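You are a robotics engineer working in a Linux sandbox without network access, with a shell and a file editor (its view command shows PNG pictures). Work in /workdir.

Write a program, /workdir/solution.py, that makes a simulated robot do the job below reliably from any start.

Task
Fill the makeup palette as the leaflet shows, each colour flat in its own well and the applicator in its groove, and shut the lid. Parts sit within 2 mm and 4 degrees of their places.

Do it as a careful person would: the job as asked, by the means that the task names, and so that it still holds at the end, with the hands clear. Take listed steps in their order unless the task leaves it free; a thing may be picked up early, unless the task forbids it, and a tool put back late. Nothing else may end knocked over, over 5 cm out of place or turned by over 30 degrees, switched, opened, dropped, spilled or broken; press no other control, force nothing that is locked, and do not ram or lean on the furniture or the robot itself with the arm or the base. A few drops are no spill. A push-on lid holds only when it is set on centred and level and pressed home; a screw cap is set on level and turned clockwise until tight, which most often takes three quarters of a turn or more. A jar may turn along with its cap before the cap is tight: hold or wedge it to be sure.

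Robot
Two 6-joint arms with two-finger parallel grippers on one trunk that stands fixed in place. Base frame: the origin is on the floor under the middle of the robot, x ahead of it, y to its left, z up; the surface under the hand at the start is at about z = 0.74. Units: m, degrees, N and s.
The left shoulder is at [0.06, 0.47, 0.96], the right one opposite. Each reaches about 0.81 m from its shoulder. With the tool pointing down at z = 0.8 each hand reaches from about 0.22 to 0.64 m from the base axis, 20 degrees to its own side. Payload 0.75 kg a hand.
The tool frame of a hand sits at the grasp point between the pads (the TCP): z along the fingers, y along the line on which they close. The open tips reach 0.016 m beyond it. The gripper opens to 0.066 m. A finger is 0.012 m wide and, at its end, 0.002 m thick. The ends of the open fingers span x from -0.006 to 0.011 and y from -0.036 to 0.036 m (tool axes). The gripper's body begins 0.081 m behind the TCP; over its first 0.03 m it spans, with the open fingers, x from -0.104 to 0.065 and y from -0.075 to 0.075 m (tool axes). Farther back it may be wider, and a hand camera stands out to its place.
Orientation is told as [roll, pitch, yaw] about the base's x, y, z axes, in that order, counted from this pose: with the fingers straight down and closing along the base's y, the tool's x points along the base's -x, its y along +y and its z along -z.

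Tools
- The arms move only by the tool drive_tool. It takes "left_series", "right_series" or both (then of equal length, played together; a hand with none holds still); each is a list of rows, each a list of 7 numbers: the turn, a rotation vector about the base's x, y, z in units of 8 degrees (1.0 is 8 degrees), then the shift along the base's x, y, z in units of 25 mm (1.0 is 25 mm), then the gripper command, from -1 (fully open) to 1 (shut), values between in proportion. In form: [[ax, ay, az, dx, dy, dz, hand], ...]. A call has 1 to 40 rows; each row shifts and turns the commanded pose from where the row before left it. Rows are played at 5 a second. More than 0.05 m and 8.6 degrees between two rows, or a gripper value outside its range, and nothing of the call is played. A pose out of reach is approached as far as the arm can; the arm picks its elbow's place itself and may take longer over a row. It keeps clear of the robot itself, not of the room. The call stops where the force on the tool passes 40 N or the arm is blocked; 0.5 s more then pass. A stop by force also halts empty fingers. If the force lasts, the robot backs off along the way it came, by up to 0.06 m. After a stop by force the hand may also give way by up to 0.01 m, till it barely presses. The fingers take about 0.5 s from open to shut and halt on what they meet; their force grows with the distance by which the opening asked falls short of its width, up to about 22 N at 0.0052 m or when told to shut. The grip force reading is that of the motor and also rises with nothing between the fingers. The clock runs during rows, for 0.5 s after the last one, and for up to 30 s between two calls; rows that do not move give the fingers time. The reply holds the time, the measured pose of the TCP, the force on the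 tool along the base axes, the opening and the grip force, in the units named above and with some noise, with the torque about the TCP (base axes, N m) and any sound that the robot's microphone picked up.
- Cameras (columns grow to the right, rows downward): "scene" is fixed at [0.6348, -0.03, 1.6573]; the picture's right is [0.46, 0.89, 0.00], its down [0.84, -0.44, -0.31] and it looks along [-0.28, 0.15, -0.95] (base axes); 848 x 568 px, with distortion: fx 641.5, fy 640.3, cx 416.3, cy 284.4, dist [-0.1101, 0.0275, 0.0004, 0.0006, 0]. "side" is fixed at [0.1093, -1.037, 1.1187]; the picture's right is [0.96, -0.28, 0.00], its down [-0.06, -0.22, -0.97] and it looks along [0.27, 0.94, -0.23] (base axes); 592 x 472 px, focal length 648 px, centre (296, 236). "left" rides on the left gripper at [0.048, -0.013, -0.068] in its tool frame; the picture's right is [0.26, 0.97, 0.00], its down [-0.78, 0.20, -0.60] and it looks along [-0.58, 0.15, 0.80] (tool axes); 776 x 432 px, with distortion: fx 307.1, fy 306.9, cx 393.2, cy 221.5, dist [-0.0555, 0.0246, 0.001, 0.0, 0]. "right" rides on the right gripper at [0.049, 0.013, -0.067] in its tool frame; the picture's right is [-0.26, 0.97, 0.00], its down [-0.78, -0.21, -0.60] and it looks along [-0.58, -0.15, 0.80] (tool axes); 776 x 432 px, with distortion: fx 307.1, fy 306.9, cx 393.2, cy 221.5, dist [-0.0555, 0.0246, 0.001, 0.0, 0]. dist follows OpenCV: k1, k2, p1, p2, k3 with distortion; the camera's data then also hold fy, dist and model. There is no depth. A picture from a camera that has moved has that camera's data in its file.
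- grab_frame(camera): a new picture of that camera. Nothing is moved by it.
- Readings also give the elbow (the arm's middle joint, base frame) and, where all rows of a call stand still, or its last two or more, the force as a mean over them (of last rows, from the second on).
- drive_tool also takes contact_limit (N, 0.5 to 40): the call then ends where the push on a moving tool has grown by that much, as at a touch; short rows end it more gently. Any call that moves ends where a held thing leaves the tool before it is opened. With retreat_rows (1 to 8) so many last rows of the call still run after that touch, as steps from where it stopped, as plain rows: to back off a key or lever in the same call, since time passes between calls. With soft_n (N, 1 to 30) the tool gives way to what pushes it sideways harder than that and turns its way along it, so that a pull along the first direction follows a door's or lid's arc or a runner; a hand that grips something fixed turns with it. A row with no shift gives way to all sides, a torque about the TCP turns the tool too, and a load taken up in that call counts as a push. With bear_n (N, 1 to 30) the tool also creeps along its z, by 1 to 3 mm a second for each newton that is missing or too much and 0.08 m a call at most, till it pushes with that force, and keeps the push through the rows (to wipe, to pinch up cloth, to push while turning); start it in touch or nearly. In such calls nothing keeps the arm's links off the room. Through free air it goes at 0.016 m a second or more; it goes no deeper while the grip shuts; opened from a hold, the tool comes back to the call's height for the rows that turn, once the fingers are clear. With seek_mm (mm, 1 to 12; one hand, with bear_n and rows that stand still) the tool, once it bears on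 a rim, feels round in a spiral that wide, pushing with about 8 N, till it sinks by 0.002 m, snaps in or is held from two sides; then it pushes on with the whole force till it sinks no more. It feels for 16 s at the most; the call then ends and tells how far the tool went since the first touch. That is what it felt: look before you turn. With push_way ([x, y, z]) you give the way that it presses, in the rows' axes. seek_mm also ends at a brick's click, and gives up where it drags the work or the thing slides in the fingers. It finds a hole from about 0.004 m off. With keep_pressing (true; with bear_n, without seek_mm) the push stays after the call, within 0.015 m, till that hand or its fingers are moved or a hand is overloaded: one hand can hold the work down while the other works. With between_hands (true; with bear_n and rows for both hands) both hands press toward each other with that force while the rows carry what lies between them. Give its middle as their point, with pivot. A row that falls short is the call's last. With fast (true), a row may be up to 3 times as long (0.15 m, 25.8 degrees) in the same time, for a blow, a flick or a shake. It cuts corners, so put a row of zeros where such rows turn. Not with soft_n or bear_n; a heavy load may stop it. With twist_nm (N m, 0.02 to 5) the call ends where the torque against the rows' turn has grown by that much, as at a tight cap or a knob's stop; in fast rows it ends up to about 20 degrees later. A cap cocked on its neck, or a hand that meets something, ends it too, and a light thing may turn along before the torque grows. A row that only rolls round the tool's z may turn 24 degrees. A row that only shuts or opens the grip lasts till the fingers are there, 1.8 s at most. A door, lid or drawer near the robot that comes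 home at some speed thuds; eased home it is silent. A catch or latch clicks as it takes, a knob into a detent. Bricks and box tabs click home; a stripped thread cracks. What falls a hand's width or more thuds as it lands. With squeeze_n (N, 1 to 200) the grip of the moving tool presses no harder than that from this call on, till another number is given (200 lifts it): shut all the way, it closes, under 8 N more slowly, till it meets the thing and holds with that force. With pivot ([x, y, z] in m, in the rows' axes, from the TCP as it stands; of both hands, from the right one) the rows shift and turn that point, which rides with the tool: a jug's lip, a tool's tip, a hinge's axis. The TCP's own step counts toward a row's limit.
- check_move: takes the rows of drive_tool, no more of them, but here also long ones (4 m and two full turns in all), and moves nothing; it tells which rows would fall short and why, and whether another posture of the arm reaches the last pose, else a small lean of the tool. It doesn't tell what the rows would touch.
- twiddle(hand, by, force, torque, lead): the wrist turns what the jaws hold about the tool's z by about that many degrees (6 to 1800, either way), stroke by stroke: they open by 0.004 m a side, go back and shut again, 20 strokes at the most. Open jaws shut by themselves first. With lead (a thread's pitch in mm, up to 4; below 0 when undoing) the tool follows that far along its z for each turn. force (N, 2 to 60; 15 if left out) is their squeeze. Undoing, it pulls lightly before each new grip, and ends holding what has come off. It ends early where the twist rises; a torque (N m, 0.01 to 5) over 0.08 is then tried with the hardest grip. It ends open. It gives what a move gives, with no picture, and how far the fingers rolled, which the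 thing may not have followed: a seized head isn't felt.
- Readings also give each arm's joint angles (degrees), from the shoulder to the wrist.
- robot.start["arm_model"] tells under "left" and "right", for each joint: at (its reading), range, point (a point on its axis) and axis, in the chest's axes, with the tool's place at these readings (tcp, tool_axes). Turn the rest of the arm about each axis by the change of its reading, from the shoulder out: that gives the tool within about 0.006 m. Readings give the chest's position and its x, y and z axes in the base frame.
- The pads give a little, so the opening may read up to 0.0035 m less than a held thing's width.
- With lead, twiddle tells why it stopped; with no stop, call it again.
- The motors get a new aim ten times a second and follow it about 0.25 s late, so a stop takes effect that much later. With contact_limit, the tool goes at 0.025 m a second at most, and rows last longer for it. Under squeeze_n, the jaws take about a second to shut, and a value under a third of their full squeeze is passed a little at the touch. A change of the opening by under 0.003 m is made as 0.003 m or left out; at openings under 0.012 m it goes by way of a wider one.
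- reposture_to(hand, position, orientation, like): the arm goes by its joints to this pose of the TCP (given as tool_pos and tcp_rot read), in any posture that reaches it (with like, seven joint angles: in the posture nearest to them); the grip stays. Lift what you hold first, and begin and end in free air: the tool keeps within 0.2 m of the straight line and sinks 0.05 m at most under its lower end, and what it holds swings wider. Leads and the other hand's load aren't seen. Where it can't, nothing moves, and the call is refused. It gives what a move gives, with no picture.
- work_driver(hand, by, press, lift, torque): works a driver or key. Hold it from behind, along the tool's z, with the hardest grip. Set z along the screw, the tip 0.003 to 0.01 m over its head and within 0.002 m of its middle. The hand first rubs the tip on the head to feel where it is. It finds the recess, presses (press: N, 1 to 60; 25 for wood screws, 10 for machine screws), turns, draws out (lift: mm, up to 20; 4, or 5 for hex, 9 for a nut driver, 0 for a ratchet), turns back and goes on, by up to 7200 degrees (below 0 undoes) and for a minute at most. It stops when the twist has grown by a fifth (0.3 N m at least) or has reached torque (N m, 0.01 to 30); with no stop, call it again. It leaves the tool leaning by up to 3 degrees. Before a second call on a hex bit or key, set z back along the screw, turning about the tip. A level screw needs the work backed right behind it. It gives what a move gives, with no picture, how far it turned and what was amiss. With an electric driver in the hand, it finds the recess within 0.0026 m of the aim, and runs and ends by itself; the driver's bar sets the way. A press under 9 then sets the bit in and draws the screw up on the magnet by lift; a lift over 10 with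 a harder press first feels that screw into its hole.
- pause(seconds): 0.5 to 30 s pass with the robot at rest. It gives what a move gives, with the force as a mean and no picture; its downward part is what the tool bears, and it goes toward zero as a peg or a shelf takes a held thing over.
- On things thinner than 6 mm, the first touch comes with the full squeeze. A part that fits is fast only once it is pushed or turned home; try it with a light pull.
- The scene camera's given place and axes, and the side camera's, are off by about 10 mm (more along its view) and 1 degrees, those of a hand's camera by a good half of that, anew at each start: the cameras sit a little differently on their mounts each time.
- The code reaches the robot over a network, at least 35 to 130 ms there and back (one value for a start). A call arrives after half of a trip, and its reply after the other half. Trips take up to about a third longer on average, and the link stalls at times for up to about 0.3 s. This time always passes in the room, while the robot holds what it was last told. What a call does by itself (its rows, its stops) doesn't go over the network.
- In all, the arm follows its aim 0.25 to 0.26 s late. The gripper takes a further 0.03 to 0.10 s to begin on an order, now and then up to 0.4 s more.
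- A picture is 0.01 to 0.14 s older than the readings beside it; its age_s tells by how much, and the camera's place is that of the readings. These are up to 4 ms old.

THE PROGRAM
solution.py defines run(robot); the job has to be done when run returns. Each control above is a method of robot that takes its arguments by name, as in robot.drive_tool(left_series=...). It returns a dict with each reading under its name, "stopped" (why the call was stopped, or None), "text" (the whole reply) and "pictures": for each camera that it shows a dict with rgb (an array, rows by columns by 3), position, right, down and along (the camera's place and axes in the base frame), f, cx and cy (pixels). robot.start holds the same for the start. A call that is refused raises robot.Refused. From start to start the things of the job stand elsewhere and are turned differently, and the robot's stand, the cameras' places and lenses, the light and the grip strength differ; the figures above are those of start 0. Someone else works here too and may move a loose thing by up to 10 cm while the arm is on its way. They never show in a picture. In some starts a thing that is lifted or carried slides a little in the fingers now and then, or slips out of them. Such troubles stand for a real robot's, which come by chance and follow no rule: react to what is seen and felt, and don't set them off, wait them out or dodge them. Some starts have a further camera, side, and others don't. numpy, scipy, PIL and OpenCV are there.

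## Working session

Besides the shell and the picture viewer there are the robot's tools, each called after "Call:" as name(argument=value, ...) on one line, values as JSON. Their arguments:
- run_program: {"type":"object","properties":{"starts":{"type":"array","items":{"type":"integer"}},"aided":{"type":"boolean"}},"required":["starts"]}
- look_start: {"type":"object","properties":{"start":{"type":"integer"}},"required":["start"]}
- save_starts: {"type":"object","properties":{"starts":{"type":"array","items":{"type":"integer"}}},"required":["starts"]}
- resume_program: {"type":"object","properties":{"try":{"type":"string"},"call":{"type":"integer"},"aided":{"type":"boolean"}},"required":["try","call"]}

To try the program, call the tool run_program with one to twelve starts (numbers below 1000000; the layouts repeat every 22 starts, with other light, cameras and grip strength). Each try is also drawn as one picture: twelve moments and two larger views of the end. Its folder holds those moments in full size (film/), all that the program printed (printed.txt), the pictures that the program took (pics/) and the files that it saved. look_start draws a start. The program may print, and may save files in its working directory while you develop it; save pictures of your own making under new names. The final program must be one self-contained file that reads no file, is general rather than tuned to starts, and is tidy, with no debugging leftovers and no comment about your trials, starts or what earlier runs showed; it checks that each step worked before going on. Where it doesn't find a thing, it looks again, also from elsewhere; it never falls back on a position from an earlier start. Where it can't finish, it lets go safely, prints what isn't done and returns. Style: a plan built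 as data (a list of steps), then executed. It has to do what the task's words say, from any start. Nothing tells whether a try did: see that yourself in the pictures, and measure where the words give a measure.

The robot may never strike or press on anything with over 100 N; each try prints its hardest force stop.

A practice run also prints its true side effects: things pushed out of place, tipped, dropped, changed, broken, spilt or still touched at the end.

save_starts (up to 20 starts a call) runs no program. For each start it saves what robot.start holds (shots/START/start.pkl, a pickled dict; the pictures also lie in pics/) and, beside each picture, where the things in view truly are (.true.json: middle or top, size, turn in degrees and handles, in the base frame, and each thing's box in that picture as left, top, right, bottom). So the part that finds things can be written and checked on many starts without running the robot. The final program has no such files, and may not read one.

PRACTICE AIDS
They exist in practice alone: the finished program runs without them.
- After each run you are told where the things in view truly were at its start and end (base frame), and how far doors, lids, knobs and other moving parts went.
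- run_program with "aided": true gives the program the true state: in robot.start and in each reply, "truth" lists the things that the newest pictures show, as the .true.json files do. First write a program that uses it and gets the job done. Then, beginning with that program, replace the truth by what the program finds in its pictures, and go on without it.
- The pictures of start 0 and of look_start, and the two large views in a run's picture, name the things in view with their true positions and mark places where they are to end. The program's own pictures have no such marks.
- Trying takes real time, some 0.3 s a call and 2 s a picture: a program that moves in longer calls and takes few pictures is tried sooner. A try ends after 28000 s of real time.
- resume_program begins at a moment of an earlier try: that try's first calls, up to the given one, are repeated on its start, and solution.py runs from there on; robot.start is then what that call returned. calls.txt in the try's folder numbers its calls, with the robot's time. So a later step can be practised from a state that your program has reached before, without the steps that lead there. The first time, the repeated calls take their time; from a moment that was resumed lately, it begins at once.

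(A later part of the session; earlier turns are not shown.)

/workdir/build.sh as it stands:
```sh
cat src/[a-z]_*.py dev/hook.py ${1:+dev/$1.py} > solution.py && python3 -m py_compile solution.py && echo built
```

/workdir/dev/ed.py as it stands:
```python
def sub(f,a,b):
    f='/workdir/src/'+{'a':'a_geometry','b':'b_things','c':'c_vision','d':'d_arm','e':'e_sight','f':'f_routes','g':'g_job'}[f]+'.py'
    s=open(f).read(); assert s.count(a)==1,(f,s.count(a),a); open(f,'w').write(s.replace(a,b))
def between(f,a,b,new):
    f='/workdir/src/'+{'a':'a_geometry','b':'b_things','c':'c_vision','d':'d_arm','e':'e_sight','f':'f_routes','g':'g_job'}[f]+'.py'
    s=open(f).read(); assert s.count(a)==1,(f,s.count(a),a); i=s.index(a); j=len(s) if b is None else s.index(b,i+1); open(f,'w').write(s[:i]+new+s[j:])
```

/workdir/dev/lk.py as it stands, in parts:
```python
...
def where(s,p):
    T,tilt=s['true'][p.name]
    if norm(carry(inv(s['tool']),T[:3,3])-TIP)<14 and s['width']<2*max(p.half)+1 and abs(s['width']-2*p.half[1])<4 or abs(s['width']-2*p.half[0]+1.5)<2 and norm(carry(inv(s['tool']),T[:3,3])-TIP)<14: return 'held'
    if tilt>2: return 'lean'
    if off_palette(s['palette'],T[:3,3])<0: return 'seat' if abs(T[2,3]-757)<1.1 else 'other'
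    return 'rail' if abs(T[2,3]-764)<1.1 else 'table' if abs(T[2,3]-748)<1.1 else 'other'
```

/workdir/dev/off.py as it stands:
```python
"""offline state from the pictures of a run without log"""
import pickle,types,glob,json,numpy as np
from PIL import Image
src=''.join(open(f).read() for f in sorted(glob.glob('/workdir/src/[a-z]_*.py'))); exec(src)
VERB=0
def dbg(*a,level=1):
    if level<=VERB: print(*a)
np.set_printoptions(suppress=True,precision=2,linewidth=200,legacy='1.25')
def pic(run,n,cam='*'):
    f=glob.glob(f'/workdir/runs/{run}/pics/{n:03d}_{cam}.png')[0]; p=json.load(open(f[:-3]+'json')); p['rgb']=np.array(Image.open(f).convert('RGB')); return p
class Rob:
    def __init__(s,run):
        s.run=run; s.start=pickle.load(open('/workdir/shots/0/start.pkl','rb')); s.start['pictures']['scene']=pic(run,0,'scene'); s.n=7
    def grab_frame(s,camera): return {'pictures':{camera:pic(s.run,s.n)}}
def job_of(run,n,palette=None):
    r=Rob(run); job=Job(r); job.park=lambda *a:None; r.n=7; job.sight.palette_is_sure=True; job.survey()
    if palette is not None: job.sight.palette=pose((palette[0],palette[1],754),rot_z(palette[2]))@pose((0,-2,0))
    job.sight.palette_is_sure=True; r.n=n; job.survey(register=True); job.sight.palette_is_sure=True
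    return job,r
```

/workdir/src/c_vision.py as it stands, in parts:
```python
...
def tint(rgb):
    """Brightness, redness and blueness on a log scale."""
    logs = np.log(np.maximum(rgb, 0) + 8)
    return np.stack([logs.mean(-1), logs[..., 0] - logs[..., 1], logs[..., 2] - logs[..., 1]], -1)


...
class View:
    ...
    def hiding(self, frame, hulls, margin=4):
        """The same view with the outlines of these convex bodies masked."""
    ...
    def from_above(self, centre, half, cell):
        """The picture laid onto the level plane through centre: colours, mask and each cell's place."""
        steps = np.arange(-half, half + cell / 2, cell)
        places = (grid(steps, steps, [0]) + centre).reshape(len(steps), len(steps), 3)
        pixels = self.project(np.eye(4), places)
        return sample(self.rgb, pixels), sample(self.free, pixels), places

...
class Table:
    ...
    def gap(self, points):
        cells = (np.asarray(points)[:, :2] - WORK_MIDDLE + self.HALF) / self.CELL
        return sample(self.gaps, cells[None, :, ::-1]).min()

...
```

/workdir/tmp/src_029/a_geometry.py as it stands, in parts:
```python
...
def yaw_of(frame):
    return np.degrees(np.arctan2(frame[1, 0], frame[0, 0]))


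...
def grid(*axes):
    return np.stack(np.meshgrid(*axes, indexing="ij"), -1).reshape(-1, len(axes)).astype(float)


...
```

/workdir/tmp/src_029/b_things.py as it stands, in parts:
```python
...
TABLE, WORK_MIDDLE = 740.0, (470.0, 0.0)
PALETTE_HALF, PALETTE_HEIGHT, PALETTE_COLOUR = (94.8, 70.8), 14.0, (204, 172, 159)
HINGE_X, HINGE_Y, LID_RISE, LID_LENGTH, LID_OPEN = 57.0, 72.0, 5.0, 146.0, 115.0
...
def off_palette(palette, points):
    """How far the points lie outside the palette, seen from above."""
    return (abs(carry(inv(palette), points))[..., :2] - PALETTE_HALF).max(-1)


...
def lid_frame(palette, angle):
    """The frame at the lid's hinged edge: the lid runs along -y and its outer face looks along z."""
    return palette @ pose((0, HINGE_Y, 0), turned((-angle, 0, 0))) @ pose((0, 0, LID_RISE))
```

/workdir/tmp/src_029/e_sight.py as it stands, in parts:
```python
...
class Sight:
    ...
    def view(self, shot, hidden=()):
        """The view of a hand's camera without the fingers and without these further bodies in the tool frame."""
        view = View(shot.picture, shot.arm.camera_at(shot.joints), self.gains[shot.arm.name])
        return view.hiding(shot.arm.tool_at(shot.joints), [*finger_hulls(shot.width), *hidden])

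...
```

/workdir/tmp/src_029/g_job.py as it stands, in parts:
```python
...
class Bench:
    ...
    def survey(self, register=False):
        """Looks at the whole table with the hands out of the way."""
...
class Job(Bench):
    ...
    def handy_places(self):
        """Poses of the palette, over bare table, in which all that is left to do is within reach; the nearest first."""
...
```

View /workdir/tmp/m.png

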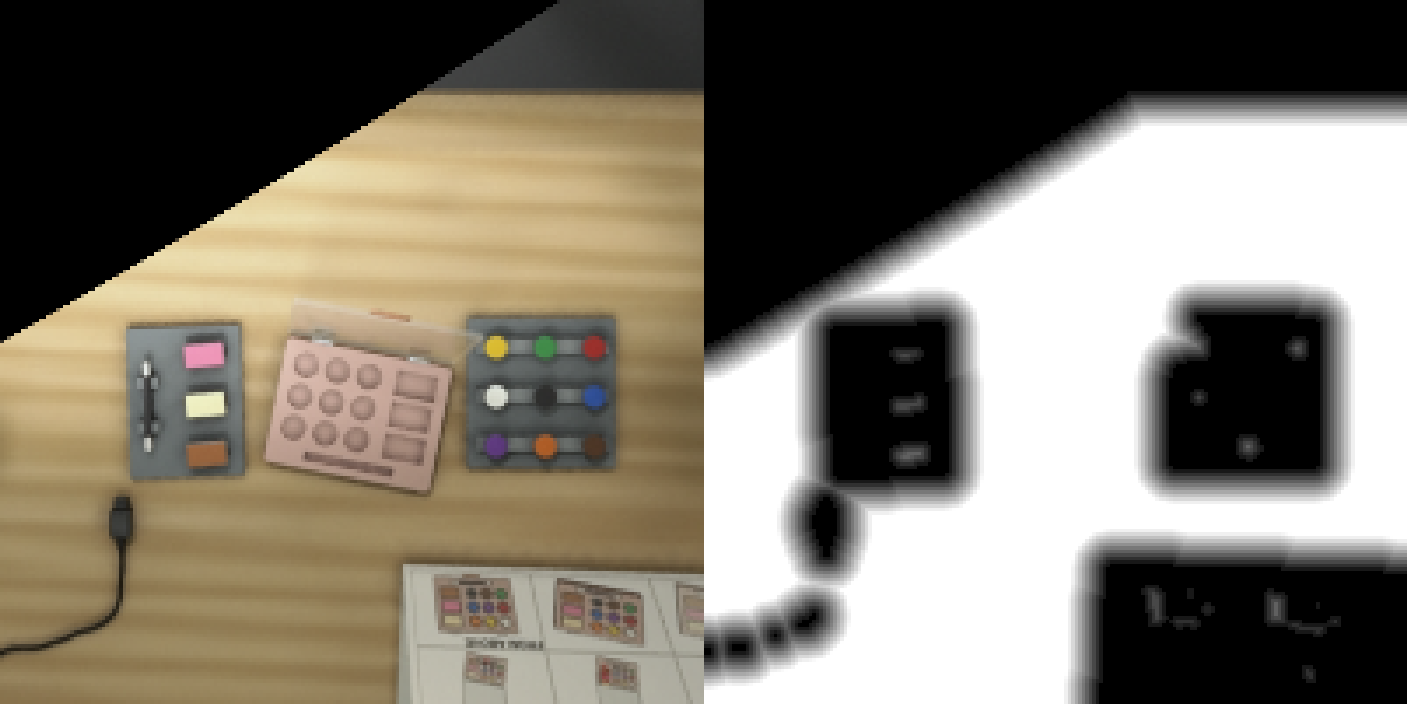

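```bash
cd /workdir; cat > tmp/ed4.py <<'E'
exec(open('dev/ed.py').read())
between('c',"class Table:","    def gap(self, points):",'''def smoothed(mask, *steps):
    """The mask without specks and holes: a step under 0 removes, one over 0 fills, what is narrower than its size."""
    for size in steps:
        operation = cv2.MORPH_CLOSE if size > 0 else cv2.MORPH_OPEN
        mask = cv2.morphologyEx(np.uint8(mask), operation, np.ones((abs(size), abs(size))))
    return mask > 0


class Table:
    """The table from above: how far each place is from the nearest board or edge, and where the leaflet stands."""

    CELL, HALF = 4.0, 400.0

    def __init__(self, view, palette, last_row):
        self.last_row = last_row        # the leaflet stands behind the last row of parts
        area = np.array([*WORK_MIDDLE, TABLE]), self.HALF, self.CELL
        rgb, free, places = view.from_above(*area)
        bright, red, blue = np.moveaxis(tint(cv2.GaussianBlur(rgb, (0, 0), 0.7)), -1, 0)
        shown, behind = free > 0.99, places[..., 0] > last_row + 35
        yellow = red - blue > np.percentile((red - blue)[shown & behind], 85) - 0.23
        lit = np.median(bright[shown & yellow & ~behind])
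        own = off_palette(palette, places) < 14
        bare = own | shown & (yellow & (bright > lit - 0.9) | ~behind & (bright > lit + 0.1))
        lid = grid((-PALETTE_HALF[0], PALETTE_HALF[0]), (0, -LID_LENGTH), [0])
        under_lid = view.hiding(lid_frame(palette, LID_OPEN), [lid], margin=14).from_above(*area)[1] < free
        bare |= under_lid & smoothed(bare, -7, 7)       # the clear lid's edge and catch are not on the table
        self.gaps = self.CELL * cv2.distanceTransform(cv2.medianBlur(np.uint8(bare), 3), cv2.DIST_L2, 5)
        paper = smoothed(shown & behind & ~yellow & ~own, -3, 9, -15)
        foot = np.where(paper, places[..., 0], 2000).min(0)
        self.marks, self.foot = places[0, :, 1], cv2.erode(foot[None], np.ones((1, 13)))[0]

''')
E
python3 tmp/ed4.py; cat > dev/f5.py <<'E'
exec(open('/workdir/dev/off.py').read())
ims=[]
for run,n in (('029_start125',51),('029_start147',51),('028_start103',None),('025_start59',None),('024_start37',None),('029_start114',42),('029_start120',None),('025_start46',None)):
    if n is None: n=sorted(int(f.split('/')[-1].split('_')[0]) for f in glob.glob(f'runs/{run}/pics/*_scene.png'))[2]
    job,r=job_of(run,n); t=job.sight.table; v=job.survey(); rgb,free,places=v.from_above(np.array([*WORK_MIDDLE,TABLE]),400,4.)
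    im=np.uint8(np.clip(rgb,0,255))[:,:,::-1].copy(); im[t.gaps<1]=im[t.gaps<1]//2+np.uint8((120,0,0)); ims.append(cv2.resize(im[20:170,10:190],None,fx=2.2,fy=2.2,interpolation=0))
    if 70<yaw_of(job.sight.palette)<90: print(run,[(q[:2,3].round(),round(yaw_of(q))) for q in islice(job.handy_places(),3)])
cv2.imwrite('tmp/m.png',np.vstack([np.hstack(ims[:4]),np.hstack(ims[4:])]))
E
python3 dev/f5.py; sh build.sh
```

```text
029_start125 [(array([418.,   8.]), 79), (array([418., -12.]), 67), (array([418., -32.]), 91)]
029_start147 [(array([424.,  22.]), 78), (array([404.,   2.]), 78), (array([404.,  22.]), 78)]
028_start103 [(array([422.,  53.]), 80), (array([422.,  33.]), 68), (array([422.,  13.]), 92)]
025_start59 [(array([410.,  10.]), 79), (array([410.,  30.]), 79), (array([410.,  10.]), 67)]
024_start37 [(array([418., -17.]), 79), (array([418., -17.]), 67), (array([418., -17.]), 91)]
built
```

View /workdir/tmp/m.png

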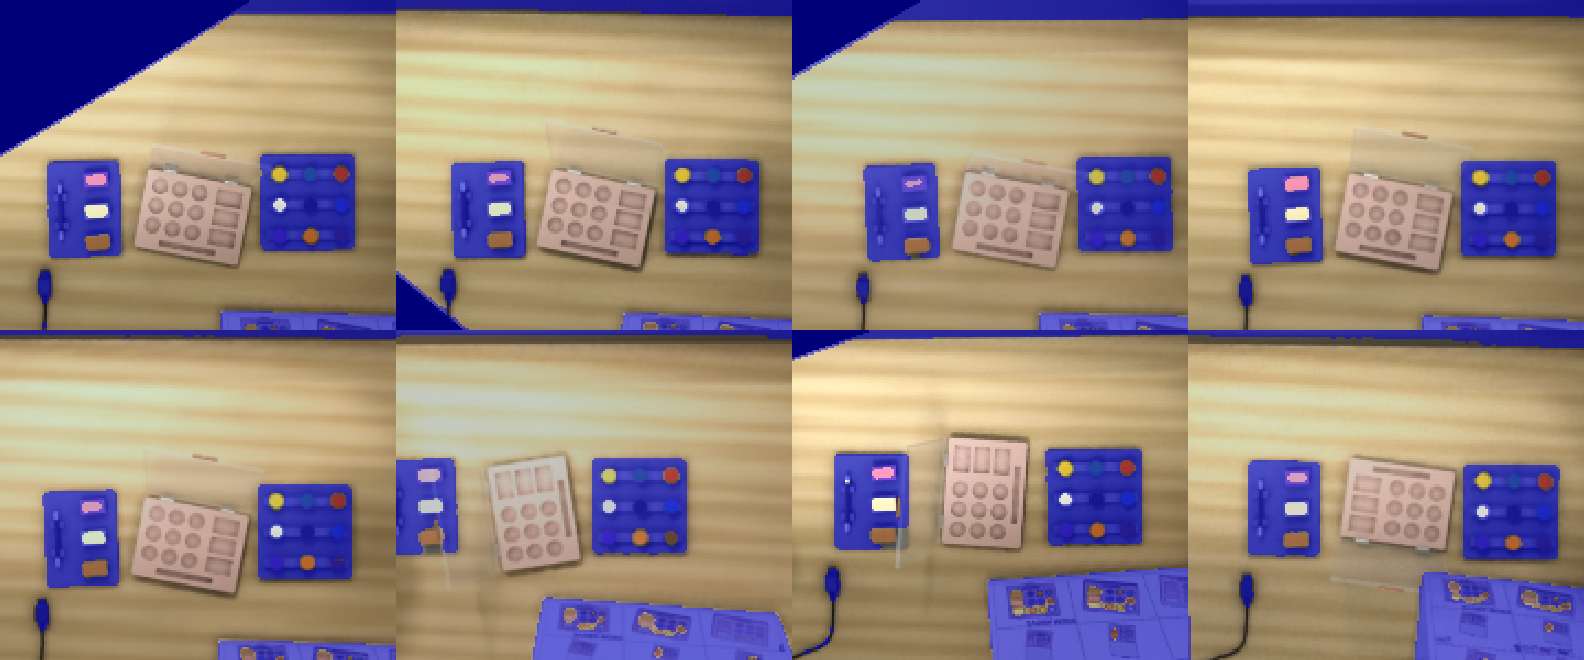

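Call:
run_program(starts=[114,125], aided=true)

```text
start 114: the program ran to its end; ended at 3739 s after 1825 calls; force stops 0; side effects: none; picture: runs/030_start114/film.png
truly, at the start (base frame, m): makeup palette middle [0.478, -0.127, 0.748], turned -171.0 degrees; white eyeshadow pan middle [0.465, 0.01, 0.76], turned -90.0 degrees; yellow eyeshadow pan middle [0.41, 0.01, 0.76], turned -90.0 degrees; orange eyeshadow pan middle [0.52, 0.065, 0.76], turned -90.0 degrees; red eyeshadow pan middle [0.41, 0.12, 0.76], turned -90.0 degrees; purple eyeshadow pan middle [0.52, 0.01, 0.76], turned -90.0 degrees; blue eyeshadow pan middle [0.465, 0.12, 0.76], turned -90.0 degrees; green eyeshadow pan middle [0.41, 0.065, 0.76], turned -90.0 degrees; brown eyeshadow pan middle [0.52, 0.12, 0.76], turned -90.0 degrees; black eyeshadow pan middle [0.465, 0.065, 0.76], turned -90.0 degrees; highlighter pan middle [0.464, -0.307, 0.76], turned -85.0 degrees; blusher pan middle [0.409, -0.31, 0.76], turned -85.0 degrees; bronzer pan middle [0.519, -0.305, 0.76], turned -85.0 degrees; applicator middle [0.467, -0.372, 0.76], turned 2.0 degrees; palette lid middle [0.494, -0.232, 0.82], turned to 113.5 degrees (shut 0.0, open 115.0); blusher board middle [0.465, -0.332, 0.748], turned -88.0 degrees
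truly, at the end (base frame, m): makeup palette middle [0.5, -0.109, 0.748], turned -166.0 degrees; white eyeshadow pan middle [0.577, -0.133, 0.753], turned -136.0 degrees; yellow eyeshadow pan middle [0.541, -0.142, 0.753], turned -146.0 degrees; orange eyeshadow pan middle [0.506, -0.151, 0.753], turned -171.0 degrees; red eyeshadow pan middle [0.568, -0.098, 0.753], turned -126.0 degrees; purple eyeshadow pan middle [0.533, -0.107, 0.753], turned -106.0 degrees; blue eyeshadow pan middle [0.475, 0.046, 0.752], turned -80.0 degrees; green eyeshadow pan middle [0.558, -0.063, 0.753], turned -111.0 degrees; brown eyeshadow pan middle [0.523, -0.072, 0.753], turned -53.0 degrees; black eyeshadow pan middle [0.489, -0.081, 0.753], turned -90.0 degrees; highlighter pan middle [0.454, -0.164, 0.753], turned 14.0 degrees; blusher pan middle [0.445, -0.13, 0.753], turned 14.0 degrees; bronzer pan middle [0.437, -0.094, 0.753], turned -165.0 degrees; applicator middle [0.486, -0.052, 0.753], turned -166.0 degrees; blusher board middle [0.465, -0.332, 0.748], turned -88.0 degrees; palette lid middle [0.524, -0.205, 0.823], turned to 107.5 degrees (shut 0.0, open 115.0)
truly, parts that move: palette lid turns from 0 (shut) to 115 (open) degrees: 113.5 at the start, 104.7 to 115 on the way, 107.5 at the end
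put in the blue: the right arm was stopped: stopped in row 13 (right hand): the held thing left the tool; the commanded pose is now the measured one
put in the blue: the fingers don't get round the overturned pan
put in the blue: the overturned pan is not squarely between the fingers
put in the blue: the overturned pan is not squarely between the fingers
put in the blue: the fingers don't get round the overturned pan
put in the blue: the overturned pan is not squarely between the fingers
put in the blue: the overturned pan is not squarely between the fingers
put in the blue: the overturned pan is not squarely between the fingers
put in the highlighter: the right arm fell short
check that every part lies in its place: the fingers don't get round the overturned pan
check that every part lies in its place: the overturned pan is not squarely between the fingers
check that every part lies in its place: the overturned pan is not squarely between the fingers
check that every part lies in its place: the overturned pan is not squarely between the fingers
check that every part lies in its place: the overturned pan is not squarely between the fingers
check that every part lies in its place: the fingers don't get round the overturned pan
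check that every part lies in its place: the overturned pan is not squarely between the fingers
check that every part lies in its place: the overturned pan doesn't lie as it seemed to
Not done: the blue is not in its place; the applicator is not in its place; the lid is not shut
calls 1826 cpu 161.1

start 125: the program ran to its end; ended at 2038 s after 1145 calls; force stops 0; side effects: none; picture: runs/030_start125/film.png
truly, at the start (base frame, m): makeup palette middle [0.536, 0.007, 0.748], turned 79.0 degrees; white eyeshadow pan middle [0.515, 0.16, 0.76], turned -90.0 degrees; yellow eyeshadow pan middle [0.46, 0.16, 0.76], turned -90.0 degrees; orange eyeshadow pan middle [0.57, 0.215, 0.76], turned -90.0 degrees; red eyeshadow pan middle [0.46, 0.27, 0.76], turned -90.0 degrees; purple eyeshadow pan middle [0.57, 0.16, 0.76], turned -90.0 degrees; blue eyeshadow pan middle [0.515, 0.27, 0.76], turned -90.0 degrees; green eyeshadow pan middle [0.46, 0.215, 0.76], turned -90.0 degrees; brown eyeshadow pan middle [0.57, 0.27, 0.76], turned -90.0 degrees; black eyeshadow pan middle [0.515, 0.215, 0.76], turned -90.0 degrees; highlighter pan middle [0.525, -0.164, 0.76], turned -85.0 degrees; blusher pan middle [0.47, -0.166, 0.76], turned -85.0 degrees; bronzer pan middle [0.58, -0.162, 0.76], turned -85.0 degrees; applicator middle [0.527, -0.229, 0.76], turned 2.0 degrees; palette lid middle [0.432, 0.027, 0.82], turned to 113.5 degrees (shut 0.0, open 115.0); eyeshadow board middle [0.515, 0.215, 0.748], turned -90.0 degrees
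truly, at the end (base frame, m): makeup palette middle [0.402, 0.027, 0.748], turned 84.0 degrees; white eyeshadow pan middle [0.353, -0.036, 0.753], turned -127.0 degrees; yellow eyeshadow pan middle [0.357, -0.001, 0.753], turned -116.0 degrees; orange eyeshadow pan middle [0.361, 0.036, 0.753], turned -163.0 degrees; red eyeshadow pan middle [0.389, -0.041, 0.753], turned -96.0 degrees; purple eyeshadow pan middle [0.393, -0.005, 0.753], turned -127.0 degrees; blue eyeshadow pan middle [0.397, 0.032, 0.753], turned -137.0 degrees; green eyeshadow pan middle [0.425, -0.044, 0.753], turned -95.0 degrees; brown eyeshadow pan middle [0.43, -0.008, 0.753], turned -135.0 degrees; black eyeshadow pan middle [0.433, 0.028, 0.753], turned -113.0 degrees; highlighter pan middle [0.367, 0.089, 0.753], turned -96.0 degrees; blusher pan middle [0.402, 0.085, 0.753], turned -96.0 degrees; bronzer pan middle [0.439, 0.081, 0.753], turned -96.0 degrees; applicator middle [0.461, 0.021, 0.753], turned -97.0 degrees; blue towel middle [0.376, -0.736, 0.745], its own corners [[0.37, -0.791, 0.748], [0.241, -0.905, 0.743], [0.483, -0.907, 0.743], [0.529, -0.609, 0.743]], 72% lying open; eyeshadow board middle [0.515, 0.215, 0.748], turned -90.0 degrees
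truly, parts that move: palette lid turns from 0 (shut) to 115 (open) degrees: 113.5 at the start, -0 to 115 on the way, -0 at the end
put in the highlighter: the highlighter doesn't go into its well
put in the highlighter: the highlighter doesn't go into its well
put in the highlighter: the highlighter doesn't go into its well
put in the highlighter: the highlighter doesn't go into its well
The palette is filled and shut.
calls 1146 cpu 116.7
```

```bash
cd /workdir; grep -v "TEXT" runs/030_start114/debug.txt | awk '/grasp blue/{f=1} f' | grep -v "^  .*\(sink\|route\|arrived\|press\|palette\)" | head -48 | cut -c1-210; echo; grep -v TEXT runs/030_start114/debug.txt | awk '/grasp highlighter/{f=1} f' | grep -v "^  .*\(sink\|press\)" | head -42 | cut -c1-200; grep "TEXT" runs/030_start114/debug.txt | grep -i "short" | cut -c1-500 | head -3
```

```text
[286] grasp blue right [ 1. 40. 40.] [ 1. 40. -1.] 3.0 [ 472.62 -135.72  757.05]
  [289] part blue 1.0 found [-0.77 -0.81 -0.01] lean 0.0 z 764.0
  [291] part blue 1.0 found [ 0.28  0.07 -0.1 ] lean 0.0 z 764.0
[297] again [0.84 2.6  2.55] [1.84 2.69 3.51]
[308] again [2.44 1.95 2.96] [3.04 1.85 2.92]
[320] grip [ 0.8   0.9  -0.17] now [ 1.74 -0.7  -1.92] width 24.6
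[322] MISHAP Mishap('the right arm was stopped: stopped in row 13 (right hand): the held thing left the tool; the commanded pose is now the measured one')
[327] scene palette 1.0 [-0.14 -0.22 -0.31  0.16 -0.02  0.18]
[327] blue None
  [327] hover left (True, 34, 255) [0. 0. 0.] 0.8
  [332] hover left (True, 34, 255) [0. 0. 0.] 0.5
  [335] hover right (True, 34, 300) [0. 0. 0.] 0.6
  [339] hover left (True, 34, 180) [0. 0. 0.] 0.6
  [343] hover right (True, 34, 120) [0. 0. 0.] 0.6
[349] scene palette 1.0 [-0.12 -0.23 -0.3   0.17 -0.01  0.17]
[349] grasp overturned pan left [  1.  40. 260.] [ 0. 47. 90.] 19.7 [310. 240. 757.]
[353] part overturned pan 0.95 found [ 1.65  2.44 -6.21] lean 0.0 z 757.9
[353] grasp overturned pan left [  1.  40. 260.] [ 0. 47. 80.] 19.6 [330. 160. 757.]
  [356] part overturned pan 1.0 found [-0.27 -0.58 -0.19] lean 6.7 z 758.2
  [358] part overturned pan 0.87 found [-0.18  0.2  -3.06] lean 22.4 z 754.7
[373] again [-0.94 -0.11 -5.5 ] [-2.18  0.16 -6.68]
[386] again [ 0.37  0.34 -5.5 ] [ 0.05  0.63 -5.6 ]
[397] again [-0.49  1.02 -5.36] [-1.04  1.21 -5.45]
[398] MISHAP Mishap("the fingers don't get round the overturned pan")
  [399] hover right (True, 34, 330) [0. 0. 0.] 0.3
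  [405] hover right (True, 34, 330) [0. 0. 0.] 0.1
[407] lie blue 0.2 15 [-0.56  0.7  -0.89 -2.91 -1.26 -0.  ] highest -0.2
[407] TRUTH blue eyeshadow pan [ -33.41 -191.69    2.  ] tilt 180 yaw 100.0 palette [0.481, -0.126, 0.748] -171.0
[409] scene palette 1.0 [-0.44  0.11 -0.46 -0.02  0.01  0.13]
[409] blue None
  [409] hover left (True, 34, 255) [0. 0. 0.] 0.8
  [413] hover left (True, 34, 255) [0. 0. 0.] 0.5
  [416] hover right (True, 34, 300) [0. 0. 0.] 0.6
  [420] hover left (True, 34, 180) [0. 0. 0.] 0.6
  [424] hover right (True, 34, 120) [0. 0. 0.] 0.6
[430] scene palette 1.0 [-0.45  0.11 -0.43 -0.02  0.01  0.13]
[430] grasp overturned pan left [ 1. 40. -0.] [  0.  47. 170.] 20.2 [290. 160. 757.]
  [434] part overturned pan 0.87 found [-2.02  0.01 -4.8 ] lean 0.0 z 759.4
[434] grasp overturned pan left [ 1. 40. -0.] [  0.  47. 170.] 20.1 [290. 160. 757.]
  [437] part overturned pan 0.95 found [-0.33 -0.13  0.7 ] lean 13.8 z 759.9
  [439] part overturned pan 0.87 found [-0.47 -0.09 -0.73] lean 14.0 z 759.1
[453] grip [ 0.1  -0.71 -0.32] now [-0.54 -0.64 -1.33] width 0.0
[453] MISHAP Mishap('the overturned pan is not squarely between the fingers')
  [455] hover right (True, 34, 330) [0. 0. 0.] 0.3
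  [461] hover right (True, 34, 330) [0. 0. 0.] 0.1
[463] lie blue 0.22 17 [-1.01  1.03 -1.85 -3.87 -2.54  0.01] highest -0.8
[463] TRUTH blue eyeshadow pan [ -36.17 -196.31    2.  ] tilt 180 yaw 102.0 palette [0.481, -0.126, 0.748] -171.0
[465] scene palette 1.0 [-0.37  0.11 -0.38  0.    0.    0.11]

[1025] grasp highlighter right [ 1. 34. 95.] [  1.  34. 180.] 4.2 [310. -80. 748.]
  [1025] route -0.74 0.0 0.0 0.0 0.0
  [1026] arrived right [ 2.48 -0.4   0.3 ] offset [ 0.52 -0.22  0.26 -0.04 -0.33  0.55]
  [1028] part highlighter 1.0 found [-0.45  0.52  0.46] lean 0.1 z 764.0
  [1029] arrived right [-2.18  0.45 -0.26] offset [ 0.54 -0.27  0.45 -0.02 -0.24  0.55]
  [1030] part highlighter 0.92 found [ 0.14 -0.13  0.34] lean 0.1 z 764.0
[1044] grip [-1.06  0.02 -0.05] now [-1.08 -0.19 -1.04] width 24.6
  [1045] arrived right [ 1.92 -0.11  2.23] offset [ 0.41 -0.07  0.09 -0.01  0.05  0.45]
  [1045] route -0.6 40.0 110.0 1.0 -160.0
[1047] MISHAP Mishap('the right arm fell short')
  [1047] route -0.05 0.0 0.0 0.0 -100.0
  [1049] arrived right [ 2.23  0.34 -0.72] offset [0. 0. 0. 0. 0. 0.]
  [1050] arrived right [-0.66 -0.95 -1.72] offset [-0.05 -0.16  0.26  0.05  0.08 -0.04]
[1064] set down [1.15 2.54 0.1 ]
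  [1066] arrived right [ 1.7  -0.44  1.88] offset [ 0.03 -0.22  0.09 -0.05  0.25  0.08]
  [1066] route -0.5 0.0 0.0 0.0 0.0
  [1067] arrived right [-1.77 -1.81 -1.72] offset [ 0.06 -0.17  0.33  0.09  0.08 -0.08]
  [1068] palette fit 0.99 459
[1068] scene palette 0.99 [-18.39 -10.15  -0.41   0.1   -0.15   5.03]
[1068] grasp highlighter right [ 1. 26. 95.] [  1.  26. 120.] 5.1 [ 290. -160.  748.]
  [1068] route -0.21 0.0 0.0 0.0 0.0
  [1069] arrived right [ 0.44  1.9  -0.64] offset [ 0.39 -0.31  0.21  0.07 -0.07  0.01]
  [1071] part highlighter 1.0 found [ 2.39 -0.27  0.5 ] lean 0.1 z 764.0
  [1072] arrived right [-4.06  0.39 -2.14] offset [ 0.19 -0.39  0.32  0.12  0.05 -0.  ]
  [1073] part highlighter 0.89 found [-0.21 -0.24 -0.03] lean 0.0 z 764.0
[1083] grip [ 1.59  0.06 -0.04] now [-3.31 -0.6  -2.14] width 24.6
  [1084] arrived right [1.62 0.7  2.61] offset [ 0.11 -0.42  0.02  0.12  0.04 -0.04]
  [1084] route -0.2 0.0 50.0 0.0 -50.0
  [1085] arrived right [2.06 2.91 0.05] offset [ 0.1  -0.29  0.16  0.11 -0.05 -0.04]
  [1086] arrived right [-0.76 -0.64 -0.68] offset [-0.01 -0.42  0.41  0.07  0.14 -0.11]
[1097] set down [-0.88 -1.29 -0.68]
  [1099] arrived right [0.45 0.75 2.98] offset [-0.06 -0.36  0.2   0.04  0.39 -0.14]
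[1099] grasp highlighter right [  1.  26. 210.] [  1.  26. -76.] 0.9 [ 446.67 -168.46  757.  ]
  [1099] route -0.55 0.0 0.0 0.0 -50.0
  [1100] arrived right [-0.4  -1.07 -0.27] offset [-0.06 -0.23  0.5   0.2  -0.11 -0.24]
  [1102] part highlighter 1.0 found [-1.22  2.36 -0.13] lean 0.0 z 748.0
  [1103] arrived right [ 0.05  0.16 -1.3 ] offset [-0.09 -0.15  0.32  0.31 -0.01 -0.1 ]
  [1104] part highlighter 0.98 found [-0.12 -0.02 -0.29] lean 0.0 z 748.0
[1118] grip [-0.3  -0.59  0.34] now [ 0.04 -1.63  0.16] width 42.8
  [1119] arrived right [0.42 0.35 1.2 ] offset [-0.09 -0.29  0.4   0.3   0.01 -0.05]
  [1119] route -0.8 0.0 0.0 0.0 0.0
  [1120] arrived right [-1.56 -0.41  0.28] offset [-0.08 -0.19  0.4   0.29  0.   -0.09]
[1046] TEXT ["right hand out of reach, approached as far as the arm can: row 29 (row 29: the arm would meet the robot's body; short by 0.011 m and 4.0 degrees)", "right joints allow a turn about the tool's z of: [120.0, -220.0]"]
```

```bash
cd /workdir && ls && wc -l src/* && ls tmp | head -50
```

```text
__pycache__
build.sh
dev
final.py
pics
runs
shots
solution.py
src
start0
tmp
   90 src/a_geometry.py
  106 src/b_things.py
  378 src/c_vision.py
  251 src/d_arm.py
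  229 src/e_sight.py
  143 src/f_routes.py
  639 src/g_job.py
 1836 total
a.txt
a1.pkl
a3.pkl
a5.pkl
arr_022_start10.pkl
arr_022_start13.pkl
arr_022_start17.pkl
arr_022_start20.pkl
arr_022_start3.pkl
arr_022_start6.pkl
av.pkl
b.txt
backs.pkl
backs2.pkl
blk_014_start0.pkl
blk_014_start1.pkl
cols.pkl
ds.pkl
e.py
e1.py
e2.py
e3.py
e4.py
e40.py
e41.py
e42.py
e43.py
e5.py
e6.py
e7.py
e8.py
e9.py
ed2.py
ed3.py
ed4.py
edges.pkl
final_028.py
final_029.py
g1.py
g2.py
g_job_v1.py
k2.pkl
looks.pkl
m.png
m0.png
m1.png
m2.png
mounts.pkl
moves.pkl
o37
```

```bash
cd /workdir && cat src/f_routes.py
```

```text
# ---------------------------------------------------------------- grasps and routes

GRIP_DEPTH, TIP_OVERHANG = 3.1, 1.1      # how far the grip lies under a top, and the fingers' corner under the grip
TRAVEL_LEVEL = RAIL_LEVEL + 22
DECK_FRONT, DECK_TOP, SHOULDER_RADIUS = 170.0, 835.0, 100.0
TILTS = (10, 18, 26, 34, 40)
HEADINGS = {ROUND: np.arange(0, 360, 10), OBLONG: np.arange(0, 360, 90), STICK: np.arange(0, 360, 180)}

# The camera's side and the tilt in taking and in giving: these keep a part level, or stand a pan on its edge.
LEVEL_HOLDS = [(hold, hold) for hold in product((True, False), TILTS)]
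TURNING_HOLDS = [((True, 40), (False, 47))]

# How far a route rises and draws back at its ends, whether toward the shoulder, and how far it bulges ahead.
DETOURS = sorted(grid((0, 40, 110, 180), (0, 50, 110, 180), (0, 1), (0, -50, 50, -100, 100, -160)),
                 key=lambda detour: abs(detour) @ (4, 1, 1, 0.7))

Stance = namedtuple("Stance", "arm camera_on_top tilt heading")
Grasp = namedtuple("Grasp", "strain take give target")


def grip_point(stance):
    """The place near the fingertips' lowest corner that takes hold, in the tool frame."""
    return TIP + (-4.3 if stance.camera_on_top else 4.3, 0, 0)


def hand_pose(stance, place):
    """The tool pose whose fingers lean by the tilt toward the heading, close level and have their grip at place."""
    rotation = rot_z(stance.heading) @ rot_y(-stance.tilt) @ POINTING_DOWN @ rot_z(180 * stance.camera_on_top)
    return pose(place - rotation @ grip_point(stance), rotation)


def stances(arms, headings, tilts=TILTS):
    return [Stance(*choice) for choice in product(arms, (True, False), tilts, headings)]


def resemblance(stance, other):
    if stance[:2] != other[:2]:
        return 0
    return 0.4 * (abs(wrap(stance.heading - other.heading)) < 35) + 0.15 * (stance.tilt == other.tilt)


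def box_points(*ranges):
    points = grid(*(np.linspace(low, high, int((high - low) / 16) + 2) for low, high in ranges))
    return points[np.isclose(points[..., None], ranges).any((1, 2))]


HAND_POINTS = np.vstack([box_points((-28, 28), (-75, 75), (-100, -76)), box_points((-35, 35), (-35, 35), (-240, -100)),
                         box_points((-112, -55), (-23, 23), (-150, -103)), box_points((44, 66), (-26, 26), (-88, -66)),
                         box_points((-33, 33), (-55, 55), (-76, -45))])
OPEN_FINGERS, SHUT_FINGERS = (np.vstack([grid((-1.5, 9), (-half, 0, half), [15.5]),
                                         grid((-11, 14), (-half - 11, 0, half + 11), [-12])]) for half in (25, 2))


class Room:
    """What the hands must keep clear of: the things on the table, the robot's trunk, the leaflet and the open lid."""

    def __init__(self, table=None, palette=None, fingers=OPEN_FINGERS):
        self.table, self.fingers = table, fingers
        self.from_lid = None if palette is None else inv(lid_frame(palette, LID_OPEN))

    def gaps(self, tool):
        """The hand's room to the table's things, the trunk, the leaflet and the lid, and the fingers' to the lid."""
        hand, gaps = carry(tool, HAND_POINTS), np.full(5, np.inf)
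        points = np.vstack([hand, carry(tool, self.fingers)])
        x, y, z = hand.T
        gaps[0] = z.min() - RAIL_LEVEL + 10
        gaps[1] = min(np.maximum(x - DECK_FRONT, z - DECK_TOP).min(),
                      np.hypot(x - SHOULDER[0], abs(y) - SHOULDER[1]).min() - SHOULDER_RADIUS)
        if self.table is not None:
            gaps[2] = self.table.before_leaflet(points)
        if self.from_lid is not None:
            beyond = abs(carry(self.from_lid, points) + (0, LID_LENGTH / 2, 0)) - (PALETTE_HALF[0], LID_LENGTH / 2, 4)
            gaps[3:] = [part.min() for part in np.split(norm(np.maximum(beyond, 0), axis=1), [len(hand)])]
        return gaps

    def tightness(self, stance, place):
        """How near the hand comes to its joints' limits and to things; infinite where it can't stand so."""
        tool = hand_pose(stance, place)
        joints = stance.arm.joints_for(tool)
        margins = np.minimum(joints - JOINT_LOW, JOINT_HIGH - joints) - JOINT_SPARE
        gap = self.gaps(tool).min() if margins.min() > 0 else 0
        return np.inf if gap < 6 else np.square(np.maximum(13 - margins, 0) / 10).sum() + (max(28 - gap, 0) / 10) ** 2

    def strain(self, stance, place, heights=(0, 30)):
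        """How awkward it is to work at these heights over the place. A camera that looks steeply down sees best."""
        slant = stance.tilt + (-28 if stance.camera_on_top else 28)
        return (slant / 22) ** 2 + np.mean([self.tightness(stance, place + height * UP) for height in heights])

    def is_easy(self, arms, part, frame, limit):
        options = stances(arms, yaw_of(frame) + HEADINGS[part.half])
        return any(self.strain(stance, frame[:3, 3]) < limit for stance in options)

    def route(self, arm, goal, load):
        """Joint angles along a clear way to the goal, kept as low as the fingers and the load's points allow."""
        ends, hanging = (arm.joints, arm.joints_for(goal)), np.vstack([self.fingers, *load])
        needed = np.minimum((18, 10, 18, 18, 18), np.minimum(self.gaps(arm.tool), self.gaps(goal)) - 3)

        def lowest(joints):
            return carry(arm.tool_at(joints), hanging)[:, 2].min()

        best, least = None, 0.6
        for rise, retreat, homeward, bulge in DETOURS:
            backs = [arm.shoulder - tool[:3, 3] if homeward else -tool[:3, 2] for tool in (arm.tool, goal)]
            vias = [arm.raised(end, TRAVEL_LEVEL + rise, retreat * unit(back * (1, 1, 0)))
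                    for end, back in zip(ends, backs)]
            floor, direct = min(map(lowest, vias)), arm.line(*vias, bulge=bulge)
            across = [arm.raised(joints, 0, max(floor - lowest(joints), 0) * UP) for joints in direct]
            path = arm.line(ends[0], vias[0]) + across + arm.line(vias[1], ends[1])
            if arm.can_follow(path):
                lack = np.max([(needed - self.gaps(arm.tool_at(joints))) / np.maximum(needed, 1) for joints in path])
                best, least = (path, lack) if lack < least else (best, least)
            if least <= 0:
                break
        if best is None:
            raise Mishap(f"the {arm.name} arm has no clear way")
        dbg('route', round(least, 2), rise, retreat, homeward, bulge, level=1 + (least <= 0))
        return best

    def best_grasp(self, arms, part, source, target, holds=LEVEL_HOLDS):
        """The least awkward stances for taking the part at the source pose and setting it down at the target pose."""
        headings, best = HEADINGS[part.half], Grasp(np.inf, None, None, target)
        for arm, ends in product(arms, holds):
            options, costs, joints = [], [], []
            for frame, hold in zip((source, target), ends):
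                options.append([Stance(arm, *hold, yaw_of(frame) + heading) for heading in headings])
                costs.append(np.array([self.strain(stance, frame[:3, 3]) for stance in options[-1]]))
                joints.append(np.array([arm.joints_for(hand_pose(stance, frame[:3, 3])) for stance in options[-1]]))
            costs[0] += [(part.slope_across(source, stance.heading) / 3) ** 2 for stance in options[0]]
            for missed in part.missed:
                costs[0] += 5 * np.exp(-(wrap(yaw_of(source) + headings - missed, 180) / 40) ** 2)
            for tried in part.tried:
                for end, old in enumerate((tried.take, tried.give)):
                    costs[end] += [resemblance(stance, old) for stance in options[end]]
            swing = abs(joints[0][:, None] - joints[1]).max(2) / 90
            total = (costs[0] + abs(joints[0] - arm.joints).max(1) / 400)[:, None] + 1.5 * costs[1] + swing ** 2
            if part.half != ROUND:
                total[(headings[:, None] - headings) % 180 != 0] = np.inf
            i, j = np.unravel_index(total.argmin(), total.shape)
            if total[i, j] < best.strain:
                best = Grasp(total[i, j], options[0][i], options[1][j], target)
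        return best
```

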